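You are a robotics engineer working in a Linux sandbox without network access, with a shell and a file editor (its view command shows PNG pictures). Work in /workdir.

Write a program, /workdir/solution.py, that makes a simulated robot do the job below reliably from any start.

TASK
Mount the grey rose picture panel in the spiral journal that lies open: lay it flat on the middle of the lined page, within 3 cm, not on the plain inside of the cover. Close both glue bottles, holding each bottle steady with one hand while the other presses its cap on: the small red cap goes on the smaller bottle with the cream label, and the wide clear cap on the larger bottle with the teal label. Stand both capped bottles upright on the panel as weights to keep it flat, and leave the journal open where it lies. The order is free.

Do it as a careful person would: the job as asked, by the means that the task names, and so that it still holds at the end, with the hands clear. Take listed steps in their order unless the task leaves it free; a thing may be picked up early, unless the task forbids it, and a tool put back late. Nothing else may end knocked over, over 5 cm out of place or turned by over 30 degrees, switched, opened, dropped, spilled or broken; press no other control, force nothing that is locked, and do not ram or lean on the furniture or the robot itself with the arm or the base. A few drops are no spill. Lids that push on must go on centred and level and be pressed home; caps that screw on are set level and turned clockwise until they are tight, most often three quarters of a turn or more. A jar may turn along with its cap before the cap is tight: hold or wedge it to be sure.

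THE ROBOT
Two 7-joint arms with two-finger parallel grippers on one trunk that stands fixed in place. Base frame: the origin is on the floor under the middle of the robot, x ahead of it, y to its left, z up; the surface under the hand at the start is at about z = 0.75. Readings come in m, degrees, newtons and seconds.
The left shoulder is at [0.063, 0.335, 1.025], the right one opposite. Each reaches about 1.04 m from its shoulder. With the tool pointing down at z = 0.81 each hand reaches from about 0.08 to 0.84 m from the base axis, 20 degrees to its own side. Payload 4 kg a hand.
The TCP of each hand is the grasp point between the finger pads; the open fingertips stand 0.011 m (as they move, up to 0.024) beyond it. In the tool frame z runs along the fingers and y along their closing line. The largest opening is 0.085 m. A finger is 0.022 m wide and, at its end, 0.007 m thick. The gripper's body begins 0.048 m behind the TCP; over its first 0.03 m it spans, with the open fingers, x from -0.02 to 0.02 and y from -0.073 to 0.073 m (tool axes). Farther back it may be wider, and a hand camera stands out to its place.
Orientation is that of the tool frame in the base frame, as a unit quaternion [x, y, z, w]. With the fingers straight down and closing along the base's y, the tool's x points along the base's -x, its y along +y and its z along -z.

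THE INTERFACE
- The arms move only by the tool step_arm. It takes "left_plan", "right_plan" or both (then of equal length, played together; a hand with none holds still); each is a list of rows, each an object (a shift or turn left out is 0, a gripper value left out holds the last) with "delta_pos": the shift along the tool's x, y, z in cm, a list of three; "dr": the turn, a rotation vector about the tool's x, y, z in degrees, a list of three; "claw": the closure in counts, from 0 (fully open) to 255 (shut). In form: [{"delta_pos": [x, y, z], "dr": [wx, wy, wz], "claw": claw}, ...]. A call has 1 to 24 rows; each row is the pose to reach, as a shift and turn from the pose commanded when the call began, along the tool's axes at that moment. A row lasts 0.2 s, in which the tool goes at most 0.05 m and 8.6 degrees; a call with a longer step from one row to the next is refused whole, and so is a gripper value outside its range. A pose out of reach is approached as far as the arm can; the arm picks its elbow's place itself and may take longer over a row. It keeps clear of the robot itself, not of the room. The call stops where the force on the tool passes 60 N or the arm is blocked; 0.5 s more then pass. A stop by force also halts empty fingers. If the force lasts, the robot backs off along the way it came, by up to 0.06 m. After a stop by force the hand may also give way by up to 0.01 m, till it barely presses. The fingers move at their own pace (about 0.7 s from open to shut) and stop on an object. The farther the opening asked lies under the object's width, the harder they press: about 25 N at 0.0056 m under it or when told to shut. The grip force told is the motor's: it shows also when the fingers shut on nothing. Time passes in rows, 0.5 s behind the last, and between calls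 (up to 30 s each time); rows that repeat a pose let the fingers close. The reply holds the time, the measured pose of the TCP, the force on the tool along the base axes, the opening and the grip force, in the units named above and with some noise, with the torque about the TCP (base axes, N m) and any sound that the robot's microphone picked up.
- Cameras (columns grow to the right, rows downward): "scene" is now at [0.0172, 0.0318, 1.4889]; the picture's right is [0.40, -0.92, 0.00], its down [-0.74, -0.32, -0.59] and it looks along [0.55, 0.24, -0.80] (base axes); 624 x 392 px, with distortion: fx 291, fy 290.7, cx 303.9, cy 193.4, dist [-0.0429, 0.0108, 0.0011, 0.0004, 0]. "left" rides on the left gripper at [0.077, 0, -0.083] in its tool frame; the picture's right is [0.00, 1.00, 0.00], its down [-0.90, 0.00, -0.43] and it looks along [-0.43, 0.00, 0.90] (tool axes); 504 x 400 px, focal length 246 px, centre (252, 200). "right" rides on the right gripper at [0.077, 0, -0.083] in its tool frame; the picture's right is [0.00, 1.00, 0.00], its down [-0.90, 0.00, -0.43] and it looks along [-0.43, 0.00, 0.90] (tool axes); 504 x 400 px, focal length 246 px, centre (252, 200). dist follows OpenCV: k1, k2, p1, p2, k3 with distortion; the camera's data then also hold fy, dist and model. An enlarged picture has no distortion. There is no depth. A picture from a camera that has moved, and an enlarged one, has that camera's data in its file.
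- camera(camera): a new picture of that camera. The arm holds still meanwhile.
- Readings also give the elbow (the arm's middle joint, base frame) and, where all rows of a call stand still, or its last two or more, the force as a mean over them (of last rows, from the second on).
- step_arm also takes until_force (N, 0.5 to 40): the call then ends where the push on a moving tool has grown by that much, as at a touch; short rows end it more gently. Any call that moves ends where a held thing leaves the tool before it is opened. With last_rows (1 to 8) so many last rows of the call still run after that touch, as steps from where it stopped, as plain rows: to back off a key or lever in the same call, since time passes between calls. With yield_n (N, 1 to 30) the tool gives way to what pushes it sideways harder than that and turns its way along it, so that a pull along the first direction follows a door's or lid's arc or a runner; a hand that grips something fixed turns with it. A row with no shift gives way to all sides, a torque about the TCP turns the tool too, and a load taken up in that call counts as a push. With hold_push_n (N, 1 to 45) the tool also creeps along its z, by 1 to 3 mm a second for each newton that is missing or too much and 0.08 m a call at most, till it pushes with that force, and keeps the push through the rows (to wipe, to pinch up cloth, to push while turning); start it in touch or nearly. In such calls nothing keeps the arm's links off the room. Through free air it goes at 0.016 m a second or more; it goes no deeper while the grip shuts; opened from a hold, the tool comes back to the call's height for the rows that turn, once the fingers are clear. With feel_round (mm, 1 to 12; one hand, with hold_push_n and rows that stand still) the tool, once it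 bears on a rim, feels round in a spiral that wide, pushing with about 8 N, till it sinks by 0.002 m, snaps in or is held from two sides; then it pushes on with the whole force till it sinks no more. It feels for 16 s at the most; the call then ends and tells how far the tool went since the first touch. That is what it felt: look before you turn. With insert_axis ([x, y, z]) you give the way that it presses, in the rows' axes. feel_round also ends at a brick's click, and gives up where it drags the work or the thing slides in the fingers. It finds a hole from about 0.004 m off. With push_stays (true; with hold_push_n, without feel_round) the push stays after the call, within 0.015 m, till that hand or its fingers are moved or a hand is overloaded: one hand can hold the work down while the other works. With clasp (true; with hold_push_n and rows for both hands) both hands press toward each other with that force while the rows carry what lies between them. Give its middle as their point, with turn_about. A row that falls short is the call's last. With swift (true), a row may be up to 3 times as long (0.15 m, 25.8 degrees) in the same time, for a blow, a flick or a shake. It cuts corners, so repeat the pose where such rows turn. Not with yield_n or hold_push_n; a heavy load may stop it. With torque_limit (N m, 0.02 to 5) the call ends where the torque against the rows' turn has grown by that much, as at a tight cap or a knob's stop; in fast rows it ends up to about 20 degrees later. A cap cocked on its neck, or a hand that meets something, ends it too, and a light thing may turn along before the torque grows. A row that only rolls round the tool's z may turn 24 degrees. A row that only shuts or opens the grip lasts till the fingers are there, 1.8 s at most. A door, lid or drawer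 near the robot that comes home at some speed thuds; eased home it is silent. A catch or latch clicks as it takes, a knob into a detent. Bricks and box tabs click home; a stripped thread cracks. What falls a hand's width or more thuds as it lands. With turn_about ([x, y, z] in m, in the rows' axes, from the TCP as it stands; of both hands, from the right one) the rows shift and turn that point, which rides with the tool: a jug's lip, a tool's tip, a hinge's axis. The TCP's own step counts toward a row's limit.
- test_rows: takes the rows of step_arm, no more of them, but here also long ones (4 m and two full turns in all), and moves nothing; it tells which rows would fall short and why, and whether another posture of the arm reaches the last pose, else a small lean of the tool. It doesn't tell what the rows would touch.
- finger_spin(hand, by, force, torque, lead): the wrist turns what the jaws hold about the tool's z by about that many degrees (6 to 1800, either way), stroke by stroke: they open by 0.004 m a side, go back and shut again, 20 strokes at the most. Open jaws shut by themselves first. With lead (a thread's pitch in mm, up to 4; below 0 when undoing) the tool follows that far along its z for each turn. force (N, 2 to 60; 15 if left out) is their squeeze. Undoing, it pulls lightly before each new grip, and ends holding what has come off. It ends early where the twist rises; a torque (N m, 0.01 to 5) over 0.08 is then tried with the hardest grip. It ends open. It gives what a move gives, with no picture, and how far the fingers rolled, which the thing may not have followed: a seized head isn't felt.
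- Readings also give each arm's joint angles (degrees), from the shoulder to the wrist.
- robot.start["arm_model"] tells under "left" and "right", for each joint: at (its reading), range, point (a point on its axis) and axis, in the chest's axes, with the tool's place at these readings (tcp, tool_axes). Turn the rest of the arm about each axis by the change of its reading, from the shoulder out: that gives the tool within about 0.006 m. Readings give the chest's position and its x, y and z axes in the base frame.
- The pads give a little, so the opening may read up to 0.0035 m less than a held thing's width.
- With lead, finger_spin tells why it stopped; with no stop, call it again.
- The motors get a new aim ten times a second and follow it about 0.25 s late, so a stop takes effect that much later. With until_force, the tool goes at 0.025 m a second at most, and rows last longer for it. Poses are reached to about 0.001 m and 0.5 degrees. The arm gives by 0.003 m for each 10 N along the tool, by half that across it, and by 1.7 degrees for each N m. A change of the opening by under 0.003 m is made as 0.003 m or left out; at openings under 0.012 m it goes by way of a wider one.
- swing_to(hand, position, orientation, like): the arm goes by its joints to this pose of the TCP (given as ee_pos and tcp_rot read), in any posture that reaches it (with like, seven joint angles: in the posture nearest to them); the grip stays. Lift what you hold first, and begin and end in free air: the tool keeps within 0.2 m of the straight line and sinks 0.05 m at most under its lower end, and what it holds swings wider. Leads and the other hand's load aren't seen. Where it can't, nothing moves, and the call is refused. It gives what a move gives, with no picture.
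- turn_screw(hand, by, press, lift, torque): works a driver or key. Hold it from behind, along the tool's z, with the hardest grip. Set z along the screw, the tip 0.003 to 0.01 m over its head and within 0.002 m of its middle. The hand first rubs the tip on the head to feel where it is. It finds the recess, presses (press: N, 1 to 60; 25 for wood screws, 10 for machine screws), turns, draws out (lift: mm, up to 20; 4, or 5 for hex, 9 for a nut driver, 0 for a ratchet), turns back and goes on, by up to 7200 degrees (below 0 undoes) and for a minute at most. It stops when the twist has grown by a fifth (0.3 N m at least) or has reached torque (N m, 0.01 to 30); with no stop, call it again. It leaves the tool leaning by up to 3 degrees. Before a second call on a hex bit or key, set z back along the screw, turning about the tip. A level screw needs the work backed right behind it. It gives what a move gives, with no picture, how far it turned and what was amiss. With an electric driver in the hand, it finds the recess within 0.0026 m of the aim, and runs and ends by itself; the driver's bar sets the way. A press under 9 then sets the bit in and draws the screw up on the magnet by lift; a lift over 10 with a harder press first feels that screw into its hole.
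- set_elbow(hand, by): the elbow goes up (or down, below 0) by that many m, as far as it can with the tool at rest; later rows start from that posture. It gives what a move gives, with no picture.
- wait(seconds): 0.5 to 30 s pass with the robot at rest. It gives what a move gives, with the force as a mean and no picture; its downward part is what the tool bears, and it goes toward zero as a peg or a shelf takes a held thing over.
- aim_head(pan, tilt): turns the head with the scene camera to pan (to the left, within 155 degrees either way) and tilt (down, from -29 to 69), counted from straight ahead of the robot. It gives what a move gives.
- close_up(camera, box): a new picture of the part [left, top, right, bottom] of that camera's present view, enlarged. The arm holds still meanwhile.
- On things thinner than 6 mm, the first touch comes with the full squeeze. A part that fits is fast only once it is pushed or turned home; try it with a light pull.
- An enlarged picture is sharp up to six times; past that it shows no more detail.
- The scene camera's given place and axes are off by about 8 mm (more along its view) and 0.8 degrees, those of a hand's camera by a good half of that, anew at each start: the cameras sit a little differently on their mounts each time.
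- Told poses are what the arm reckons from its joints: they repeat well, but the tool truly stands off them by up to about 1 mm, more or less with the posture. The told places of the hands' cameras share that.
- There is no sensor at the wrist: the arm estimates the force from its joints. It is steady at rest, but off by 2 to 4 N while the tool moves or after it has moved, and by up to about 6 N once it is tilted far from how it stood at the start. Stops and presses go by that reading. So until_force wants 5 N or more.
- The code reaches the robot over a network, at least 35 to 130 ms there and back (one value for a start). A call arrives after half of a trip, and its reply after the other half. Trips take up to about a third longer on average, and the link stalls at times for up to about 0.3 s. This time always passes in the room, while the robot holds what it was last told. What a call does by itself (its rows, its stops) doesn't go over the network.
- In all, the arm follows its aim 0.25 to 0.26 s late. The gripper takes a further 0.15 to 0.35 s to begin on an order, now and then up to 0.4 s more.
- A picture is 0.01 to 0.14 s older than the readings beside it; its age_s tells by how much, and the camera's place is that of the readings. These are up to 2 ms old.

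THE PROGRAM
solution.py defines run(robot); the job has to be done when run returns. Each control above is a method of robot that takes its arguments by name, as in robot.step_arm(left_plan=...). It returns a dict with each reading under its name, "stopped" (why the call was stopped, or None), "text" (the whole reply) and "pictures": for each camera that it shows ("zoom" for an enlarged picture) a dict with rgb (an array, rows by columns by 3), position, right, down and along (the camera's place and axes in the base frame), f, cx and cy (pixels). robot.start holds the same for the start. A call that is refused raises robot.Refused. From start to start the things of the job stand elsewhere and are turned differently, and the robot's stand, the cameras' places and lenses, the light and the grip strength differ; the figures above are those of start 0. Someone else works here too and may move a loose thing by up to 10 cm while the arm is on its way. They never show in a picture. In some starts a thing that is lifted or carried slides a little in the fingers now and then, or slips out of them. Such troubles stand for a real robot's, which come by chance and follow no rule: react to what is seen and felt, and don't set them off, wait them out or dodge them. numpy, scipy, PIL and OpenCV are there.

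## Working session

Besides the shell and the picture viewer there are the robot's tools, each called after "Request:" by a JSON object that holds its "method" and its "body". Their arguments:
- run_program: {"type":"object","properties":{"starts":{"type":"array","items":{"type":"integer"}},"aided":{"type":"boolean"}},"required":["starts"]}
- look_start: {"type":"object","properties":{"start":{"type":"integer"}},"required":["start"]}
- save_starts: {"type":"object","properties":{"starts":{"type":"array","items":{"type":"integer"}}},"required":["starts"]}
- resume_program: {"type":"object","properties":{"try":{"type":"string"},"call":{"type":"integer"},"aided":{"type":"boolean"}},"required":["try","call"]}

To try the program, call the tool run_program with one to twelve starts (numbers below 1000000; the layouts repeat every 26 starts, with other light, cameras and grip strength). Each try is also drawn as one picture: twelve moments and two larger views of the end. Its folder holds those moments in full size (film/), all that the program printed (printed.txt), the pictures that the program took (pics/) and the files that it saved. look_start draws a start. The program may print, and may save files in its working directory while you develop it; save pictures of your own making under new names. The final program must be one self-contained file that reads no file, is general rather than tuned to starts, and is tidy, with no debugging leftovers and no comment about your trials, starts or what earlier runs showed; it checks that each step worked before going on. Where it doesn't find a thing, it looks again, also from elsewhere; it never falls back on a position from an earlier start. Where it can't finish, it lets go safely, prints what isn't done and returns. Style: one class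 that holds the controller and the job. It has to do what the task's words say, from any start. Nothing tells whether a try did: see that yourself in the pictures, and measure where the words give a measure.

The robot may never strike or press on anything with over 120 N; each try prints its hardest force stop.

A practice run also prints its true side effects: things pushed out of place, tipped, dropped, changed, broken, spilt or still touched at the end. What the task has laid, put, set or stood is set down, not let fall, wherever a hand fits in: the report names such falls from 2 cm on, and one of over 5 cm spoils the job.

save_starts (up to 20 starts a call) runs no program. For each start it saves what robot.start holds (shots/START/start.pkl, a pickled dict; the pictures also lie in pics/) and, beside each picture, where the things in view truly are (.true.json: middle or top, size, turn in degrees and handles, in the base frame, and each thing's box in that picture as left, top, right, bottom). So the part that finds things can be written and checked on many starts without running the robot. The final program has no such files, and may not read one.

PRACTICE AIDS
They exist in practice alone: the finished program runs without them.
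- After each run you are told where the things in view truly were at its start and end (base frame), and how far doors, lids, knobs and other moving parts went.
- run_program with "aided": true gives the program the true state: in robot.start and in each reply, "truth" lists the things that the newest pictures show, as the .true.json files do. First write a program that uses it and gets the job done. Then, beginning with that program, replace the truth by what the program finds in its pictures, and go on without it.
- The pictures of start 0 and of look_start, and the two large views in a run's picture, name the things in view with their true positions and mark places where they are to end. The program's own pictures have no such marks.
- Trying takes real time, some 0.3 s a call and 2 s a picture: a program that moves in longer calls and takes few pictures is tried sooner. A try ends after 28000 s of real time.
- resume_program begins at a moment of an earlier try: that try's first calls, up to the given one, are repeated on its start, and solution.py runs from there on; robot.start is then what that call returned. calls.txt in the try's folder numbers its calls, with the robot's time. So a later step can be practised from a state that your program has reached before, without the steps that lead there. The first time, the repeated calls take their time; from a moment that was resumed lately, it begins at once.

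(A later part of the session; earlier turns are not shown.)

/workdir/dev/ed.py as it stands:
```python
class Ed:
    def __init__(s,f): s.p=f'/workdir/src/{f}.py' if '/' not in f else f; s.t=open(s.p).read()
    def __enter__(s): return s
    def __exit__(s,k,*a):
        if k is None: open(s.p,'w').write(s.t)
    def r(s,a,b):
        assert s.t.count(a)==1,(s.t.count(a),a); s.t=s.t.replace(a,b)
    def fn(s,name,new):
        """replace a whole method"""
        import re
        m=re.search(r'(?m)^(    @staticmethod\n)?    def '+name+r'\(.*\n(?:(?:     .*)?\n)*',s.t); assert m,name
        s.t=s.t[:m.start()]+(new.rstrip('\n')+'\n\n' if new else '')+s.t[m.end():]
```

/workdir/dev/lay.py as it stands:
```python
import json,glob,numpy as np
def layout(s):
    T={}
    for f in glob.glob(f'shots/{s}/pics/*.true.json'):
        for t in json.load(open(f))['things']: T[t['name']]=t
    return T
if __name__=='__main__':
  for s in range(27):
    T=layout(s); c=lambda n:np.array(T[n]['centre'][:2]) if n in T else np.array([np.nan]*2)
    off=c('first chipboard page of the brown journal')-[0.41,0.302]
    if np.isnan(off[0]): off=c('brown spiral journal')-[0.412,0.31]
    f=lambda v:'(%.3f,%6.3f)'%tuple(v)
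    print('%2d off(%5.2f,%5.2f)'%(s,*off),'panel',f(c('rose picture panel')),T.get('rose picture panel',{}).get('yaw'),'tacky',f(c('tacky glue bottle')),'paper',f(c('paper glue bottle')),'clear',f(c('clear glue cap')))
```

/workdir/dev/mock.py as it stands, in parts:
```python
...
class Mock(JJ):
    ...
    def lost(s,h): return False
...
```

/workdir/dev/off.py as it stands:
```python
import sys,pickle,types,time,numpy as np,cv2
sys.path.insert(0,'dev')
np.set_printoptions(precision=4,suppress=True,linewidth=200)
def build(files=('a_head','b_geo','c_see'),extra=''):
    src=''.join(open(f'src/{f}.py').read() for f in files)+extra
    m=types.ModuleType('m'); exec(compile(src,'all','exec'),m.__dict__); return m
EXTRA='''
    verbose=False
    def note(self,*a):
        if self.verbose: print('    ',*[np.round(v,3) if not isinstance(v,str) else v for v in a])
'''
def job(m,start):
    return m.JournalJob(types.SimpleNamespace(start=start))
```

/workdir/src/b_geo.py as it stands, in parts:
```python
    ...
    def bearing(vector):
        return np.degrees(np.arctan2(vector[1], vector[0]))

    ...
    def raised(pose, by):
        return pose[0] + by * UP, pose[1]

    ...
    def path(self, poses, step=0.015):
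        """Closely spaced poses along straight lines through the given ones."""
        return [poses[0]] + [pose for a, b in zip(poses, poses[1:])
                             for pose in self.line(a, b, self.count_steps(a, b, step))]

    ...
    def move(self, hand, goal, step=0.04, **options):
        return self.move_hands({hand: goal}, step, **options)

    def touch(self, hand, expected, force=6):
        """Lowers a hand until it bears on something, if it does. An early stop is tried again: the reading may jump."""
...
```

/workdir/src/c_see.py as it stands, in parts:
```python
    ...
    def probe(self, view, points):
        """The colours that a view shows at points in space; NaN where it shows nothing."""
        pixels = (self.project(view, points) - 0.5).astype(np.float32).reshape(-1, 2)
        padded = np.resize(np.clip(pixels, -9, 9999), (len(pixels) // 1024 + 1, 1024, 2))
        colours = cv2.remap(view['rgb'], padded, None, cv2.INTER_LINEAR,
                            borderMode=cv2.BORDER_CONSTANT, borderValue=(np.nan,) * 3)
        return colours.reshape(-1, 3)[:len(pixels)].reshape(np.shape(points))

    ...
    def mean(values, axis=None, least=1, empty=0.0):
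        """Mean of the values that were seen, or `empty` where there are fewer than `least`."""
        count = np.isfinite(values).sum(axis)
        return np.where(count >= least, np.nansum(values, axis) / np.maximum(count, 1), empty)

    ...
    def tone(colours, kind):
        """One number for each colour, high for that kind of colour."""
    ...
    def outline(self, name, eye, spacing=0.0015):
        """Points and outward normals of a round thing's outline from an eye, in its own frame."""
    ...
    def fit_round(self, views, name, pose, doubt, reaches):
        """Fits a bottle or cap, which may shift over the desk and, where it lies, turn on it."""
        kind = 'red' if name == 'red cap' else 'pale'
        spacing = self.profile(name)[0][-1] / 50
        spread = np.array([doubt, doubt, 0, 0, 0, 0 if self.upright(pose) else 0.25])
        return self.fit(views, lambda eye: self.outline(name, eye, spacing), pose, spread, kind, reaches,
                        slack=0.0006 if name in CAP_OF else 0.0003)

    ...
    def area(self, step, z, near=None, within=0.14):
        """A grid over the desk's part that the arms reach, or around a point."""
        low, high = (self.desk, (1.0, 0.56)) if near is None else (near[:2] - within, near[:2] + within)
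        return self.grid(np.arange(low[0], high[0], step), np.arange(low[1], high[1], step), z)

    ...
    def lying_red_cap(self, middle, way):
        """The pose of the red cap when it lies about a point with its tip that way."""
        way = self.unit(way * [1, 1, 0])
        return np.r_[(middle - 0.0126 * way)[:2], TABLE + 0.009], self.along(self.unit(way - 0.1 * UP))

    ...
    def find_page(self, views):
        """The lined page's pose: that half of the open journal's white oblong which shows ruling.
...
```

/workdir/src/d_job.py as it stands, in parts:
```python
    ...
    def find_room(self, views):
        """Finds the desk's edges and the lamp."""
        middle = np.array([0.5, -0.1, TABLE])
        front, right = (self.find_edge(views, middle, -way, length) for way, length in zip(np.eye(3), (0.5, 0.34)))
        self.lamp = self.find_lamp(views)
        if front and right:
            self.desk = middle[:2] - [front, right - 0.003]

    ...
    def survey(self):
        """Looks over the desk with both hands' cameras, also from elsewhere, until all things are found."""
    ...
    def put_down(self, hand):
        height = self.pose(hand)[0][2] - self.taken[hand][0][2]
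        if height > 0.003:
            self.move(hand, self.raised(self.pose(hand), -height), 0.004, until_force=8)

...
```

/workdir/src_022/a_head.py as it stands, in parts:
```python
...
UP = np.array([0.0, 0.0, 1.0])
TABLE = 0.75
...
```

View /workdir/v/a.png

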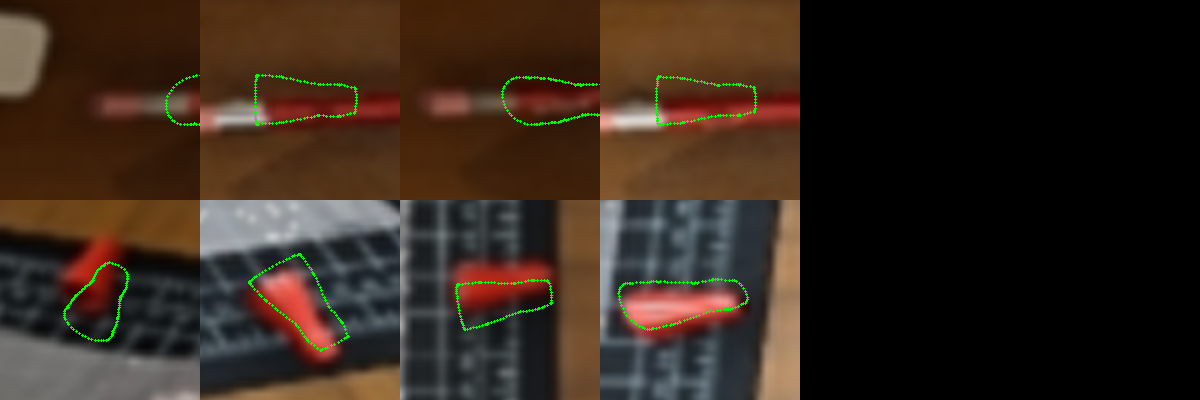

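```bash
cd /workdir; sleep 100; cat /tmp/ts.txt; python3 - <<'E'
import sys; sys.path.insert(0,'dev')
from ed import Ed
with Ed('c_see') as e:
    e.r("view = {'eye': eye, 'axes': axes, 'f': picture['f'], 'tool': tool, 'whole': rgb,","view = {'hand': hand, 'eye': eye, 'axes': axes, 'f': picture['f'], 'tool': tool, 'whole': rgb,")
    e.fn('find_red_cap','''    def red_blobs(self, view, near):
        """The middles and long axes of red patches on the desk that have a cap's size and show whole."""
        step = 0.001
        spots = self.area(step, TABLE + 0.008, near)
        redness = self.tone(self.probe(view, spots), 'redness')
        _, labels, stats, _ = cv2.connectedComponentsWithStats((redness > 92).astype(np.uint8))
        cut = cv2.dilate(np.isnan(redness).astype(np.uint8), np.ones((5, 5), np.uint8)) > 0
        for label in np.flatnonzero(np.abs(stats[:, cv2.CC_STAT_AREA] * step ** 2 - 4.7e-4) < 3.3e-4):
            blob = spots[labels == label]
            _, sizes, axes = np.linalg.svd(blob - blob.mean(0), full_matrices=False)
            if 0.004 < sizes[0] / np.sqrt(len(blob)) < 0.0125 and not cut[labels == label].any():
                yield blob.mean(0), axes[0]

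    def red_fill(self, view, pose):
        """How much more of the red cap's outline has red just inside it than just outside."""
        points, normals = self.outline('red cap', pose[1].T @ (view['eye'] - pose[0]))
        inner, outer = (self.tone(self.probe(view, pose[0] + (points + by * normals) @ pose[1].T), 'redness')
                        for by in (-0.0015, 0.003))
        return self.mean(np.where(np.isnan(inner + outer), np.nan, 1.0 * (inner > 75) - (outer > 92)), empty=np.nan)

    def find_red_cap(self, views, near=None):
        """The pose of the red cap's mouth, its z toward the tip, where it lies on its side or stands."""
        best, best_score = None, 0.35
        for view in views:
            alike = [other for other in views if other['hand'] == view['hand']]
            for middle, way in self.red_blobs(view, near):
                ray = view['eye'] - middle
                standing = (middle + 0.005 * ray / ray[2] - 0.013 * UP, np.eye(3))
                for guess in (self.lying_red_cap(middle, way), self.lying_red_cap(middle, -way), standing):
                    pose, share = self.fit_round(alike, 'red cap', guess, 0.01, (0.004, 0.002, 0.0015))
                    score = share * self.mean(np.array([self.red_fill(other, pose) for other in alike]))
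                    self.note('red', view['hand'], pose[0], pose[1][:, 2], share, score)
                    if score > best_score:
                        best, best_score = pose, score
        return best
''')
E
cat > dev/t_red.py <<'E'
import sys,re; sys.path.insert(0,'dev')
from cp import *
from multiprocessing import Pool
m=build(('a_head','b_geo','c_see','d_job'))
class J(m.JournalJob):
    def note(s,*a): s.notes.append(a)
def one(f):
    d=pickle.loads(zlib.decompress(open(f,'rb').read())); T=d['truth']
    j=J(types.SimpleNamespace(start=d['job']['state'])); j.__dict__.update(d['job']); j.notes=[]
    V=[dict(v,rgb=v['rgb'].astype(np.float32),hand=v.get('hand',['left','right'][k%2])) for k,v in enumerate(d['views'])]
    if j.desk is None: j.find_room(V)
    j.page=j.find_page(V); j.notes=[]
    t=T.get('red nozzle cap') or {'centre':np.r_[j.page[0][:2]+[0.404,-0.075],0.758],'tilt':96}
    if t['centre'][2]>0.8: return None
    t0=time.time(); p=j.find_red_cap(V)
    good=[0];bad=[(0,)]
    for a in j.notes:
        e=np.linalg.norm((a[2]+0.014*a[3]-t['centre'])[:2])
        if e<0.02: good.append(a[5])
        else: bad.append((round(float(a[5]),2),a[2][:2].round(2)))
    return f[5:-11],len(V),None if p is None else round(1000*np.linalg.norm(p[0]+0.014*p[1][:,2]-t['centre'])),None if p is None else round(j.bearing(p[1][:,2]) if p[1][2,2]<0.9 else 999),t.get('tilt'),round(float(max(good)),2),max(bad,key=lambda b:b[0]),round(time.time()-t0,1)
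if __name__=='__main__':
    F=[]
    for pat in sys.argv[1].split(','):
        for d in sorted(glob.glob('runs/'+pat+'*')): F+=sorted(glob.glob(d+'/cp_*survey.pkl'))[:5]
    for r in Pool(2).map(one,F):
        if r: print(*r)
E
python3 dev/t_red.py 022,024
```

```text
tacky bottle 90 err [2.4 4.5 7.2] cpu 3.3
    022_start13/cp_138 6 None [0.493, 0.265, 0.832] None
    022_start13/cp_243 6 None [0.493, 0.265, 0.832] None
    022_start16/cp_152 6 None [0.446, 0.266, 0.832] None
    022_start16/cp_256 6 None [0.446, 0.266, 0.832] None
    022_start17/cp_169 6 None [0.441, 0.255, 0.832] None
    022_start17/cp_273 6 None [0.441, 0.255, 0.832] None
    022_start19/cp_150 6 None [0.454, 0.266, 0.832] None
    022_start19/cp_254 6 None [0.454, 0.266, 0.832] None
    022_start20/cp_173 6 None [0.454, 0.272, 0.832] None
paper bottle 90 err [2.4 3.5 4.2] cpu 2.6
    022_start17/cp_273 6 None [0.372, 0.231, 0.823] None
022_start12/cp_012 6 2 -78 96 1.0 (0,) 0.6
022_start12/cp_081 6 2 -77 96 1.0 (0,) 0.6
022_start12/cp_151 6 4 -77 96 1.0 (0,) 0.6
022_start12/cp_238 6 2 999 0 1.0 (0,) 0.6
022_start12/cp_264 6 2 999 0 1.0 (0,) 0.6
022_start13/cp_014 6 2 -77 96 1.0 (0,) 0.4
022_start13/cp_065 6 2 -81 96 1.0 (0,) 0.4
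022_start13/cp_138 6 4 -80 96 1.0 (0,) 0.4
022_start13/cp_147 12 3 -79 96 1.0 (0,) 1.2
022_start14/cp_014 6 1 -80 96 1.0 (0,) 0.5
022_start14/cp_081 6 1 -80 96 1.0 (0,) 0.5
022_start14/cp_153 6 2 -79 96 1.0 (0,) 0.5
022_start14/cp_178 6 2 -79 96 1.0 (0,) 0.4
022_start14/cp_202 6 2 -78 96 1.0 (0,) 0.4
022_start15/cp_014 6 2 -79 96 1.0 (0,) 0.4
022_start15/cp_084 6 2 -77 96 1.0 (0,) 0.5
022_start15/cp_156 6 4 -77 96 1.0 (0,) 0.5
022_start15/cp_165 12 3 -77 96 1.0 (0,) 1.5
022_start15/cp_189 6 4 -76 96 1.0 (0,) 0.5
022_start16/cp_014 6 3 -78 96 1.0 (0,) 0.4
022_start16/cp_085 6 2 -78 96 1.0 (0,) 0.4
022_start16/cp_152 6 5 -78 96 1.0 (0,) 0.4
022_start16/cp_161 12 4 -78 96 1.0 (0,) 1.4
022_start17/cp_014 6 2 -80 96 1.0 (0,) 0.4
022_start17/cp_100 6 5 -79 96 1.0 (0,) 0.4
022_start17/cp_169 6 5 -80 96 1.0 (0,) 0.4
022_start17/cp_178 12 5 -78 96 1.0 (0,) 1.5
022_start18/cp_014 6 5 -80 96 1.0 (0,) 0.5
022_start18/cp_079 6 4 -79 96 1.0 (0,) 0.4
022_start18/cp_114 6 4 -79 96 1.0 (0,) 0.4
022_start18/cp_138 6 4 -79 96 1.0 (0,) 0.4
022_start18/cp_162 6 4 -80 96 1.0 (0,) 0.4
022_start19/cp_014 6 5 -79 96 1.0 (0,) 0.4
022_start19/cp_082 6 5 -80 96 1.0 (0,) 0.4
022_start19/cp_150 6 5 -79 96 1.0 (0,) 0.4
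022_start19/cp_159 12 4 -78 96 1.0 (0,) 1.5
022_start20/cp_014 6 7 -78 96 1.0 (0,) 0.4
022_start20/cp_023 12 5 -78 96 1.0 (0,) 1.4
022_start20/cp_094 6 8 -79 96 1.0 (0,) 0.5
022_start20/cp_103 12 5 -79 96 1.0 (0,) 1.5
022_start20/cp_173 6 13 -80 96 1.0 (0,) 0.4
022_start21/cp_014 6 6 -79 96 1.0 (0,) 0.6
022_start21/cp_084 6 2 -79 96 0.97 (0,) 0.4
022_start21/cp_151 6 4 -78 96 0.96 (0,) 0.5
024_start14/cp_014 6 1 -81 96 1.0 (0,) 0.4
024_start14/cp_084 6 4 -79 96 0.83 (0,) 0.4
024_start14/cp_156 8 2 -79 96 0.87 (0,) 0.9
024_start14/cp_255 8 4 -99 96 0.92 (0,) 1.3
024_start14/cp_329 8 4 -109 96 0.91 (0,) 1.2
024_start18/cp_014 6 4 -79 96 1.0 (0,) 0.4
024_start18/cp_085 6 4 -80 96 1.0 (0,) 0.5
024_start18/cp_094 12 2 -79 96 1.0 (0,) 1.6
024_start18/cp_175 8 6 -77 96 0.68 (0,) 0.9
024_start18/cp_184 14 4 -77 96 0.76 (0,) 2.4
024_start22/cp_013 6 1 -78 96 1.0 (0,) 0.6
024_start22/cp_080 6 1 -79 96 1.0 (0,) 0.6
024_start22/cp_154 8 3 -75 96 0.91 (0,) 1.1
024_start23/cp_014 6 2 -80 96 1.0 (0,) 0.4
024_start23/cp_083 6 2 -78 96 1.0 (0,) 0.4
024_start23/cp_153 8 5 -81 96 0.92 (0,) 0.9
024_start23/cp_176 8 3 -80 96 0.95 (0,) 0.9
024_start23/cp_205 8 5 -82 96 0.99 (0,) 1.0
024_start24/cp_014 6 9 92 96 1.0 (0,) 0.5
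024_start24/cp_081 6 7 -78 96 1.0 (0,) 0.4
024_start24/cp_156 8 6 -79 96 0.88 (0,) 0.9
024_start24/cp_181 8 6 -79 96 0.87 (0,) 0.9
024_start24/cp_206 8 5 -81 96 0.87 (0,) 0.9
024_start25/cp_014 6 4 -77 96 1.0 (0,) 0.6
024_start25/cp_085 6 4 -76 96 1.0 (0,) 0.6
024_start25/cp_171 8 5 -80 96 0.98 (0,) 1.1
```

```bash
cd /workdir; python3 - <<'E'
import sys; sys.path.insert(0,'dev')
from ed import Ed
with Ed('d_job') as e:
    e.fn('put_down','''    def put_down(self, hand):
        """Lowers a hand's load; one that has slipped only as far as the first touch."""
        height = self.pose(hand)[0][2] - self.taken[hand][0][2]
        if self.held[hand][0] == 'panel':
            self.move(hand, self.raised(self.pose(hand), -height), 0.004)
        elif height > 0.003 and self.lost(hand):
            self.move(hand, self.raised(self.pose(hand), -height), 0.004, until_force=8)
        elif height > 0.003:
            self.touch(hand, height, 6)
''')
E
python3 dev/mock.py 'range(3)' '[None]' | cut -c1-100; python3 dev/mk.py dev
```

```text
0 None OK t254 cpu0.3 station [0.54 0.04 0.75] 70; shift d4.6 [0.68 0.16] -90; station [0.6  0.07 0.
1 None OK t283 cpu0.3 park paper bottle; station [ 0.54 -0.01  0.75] 70; shift d4.6 [0.63 0.11] -90;
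2 None OK t251 cpu0.3 station [0.5  0.   0.75] 70; shift d4.6 [0.68 0.11] -90; station [0.6  0.02 0.
1546 lines
```

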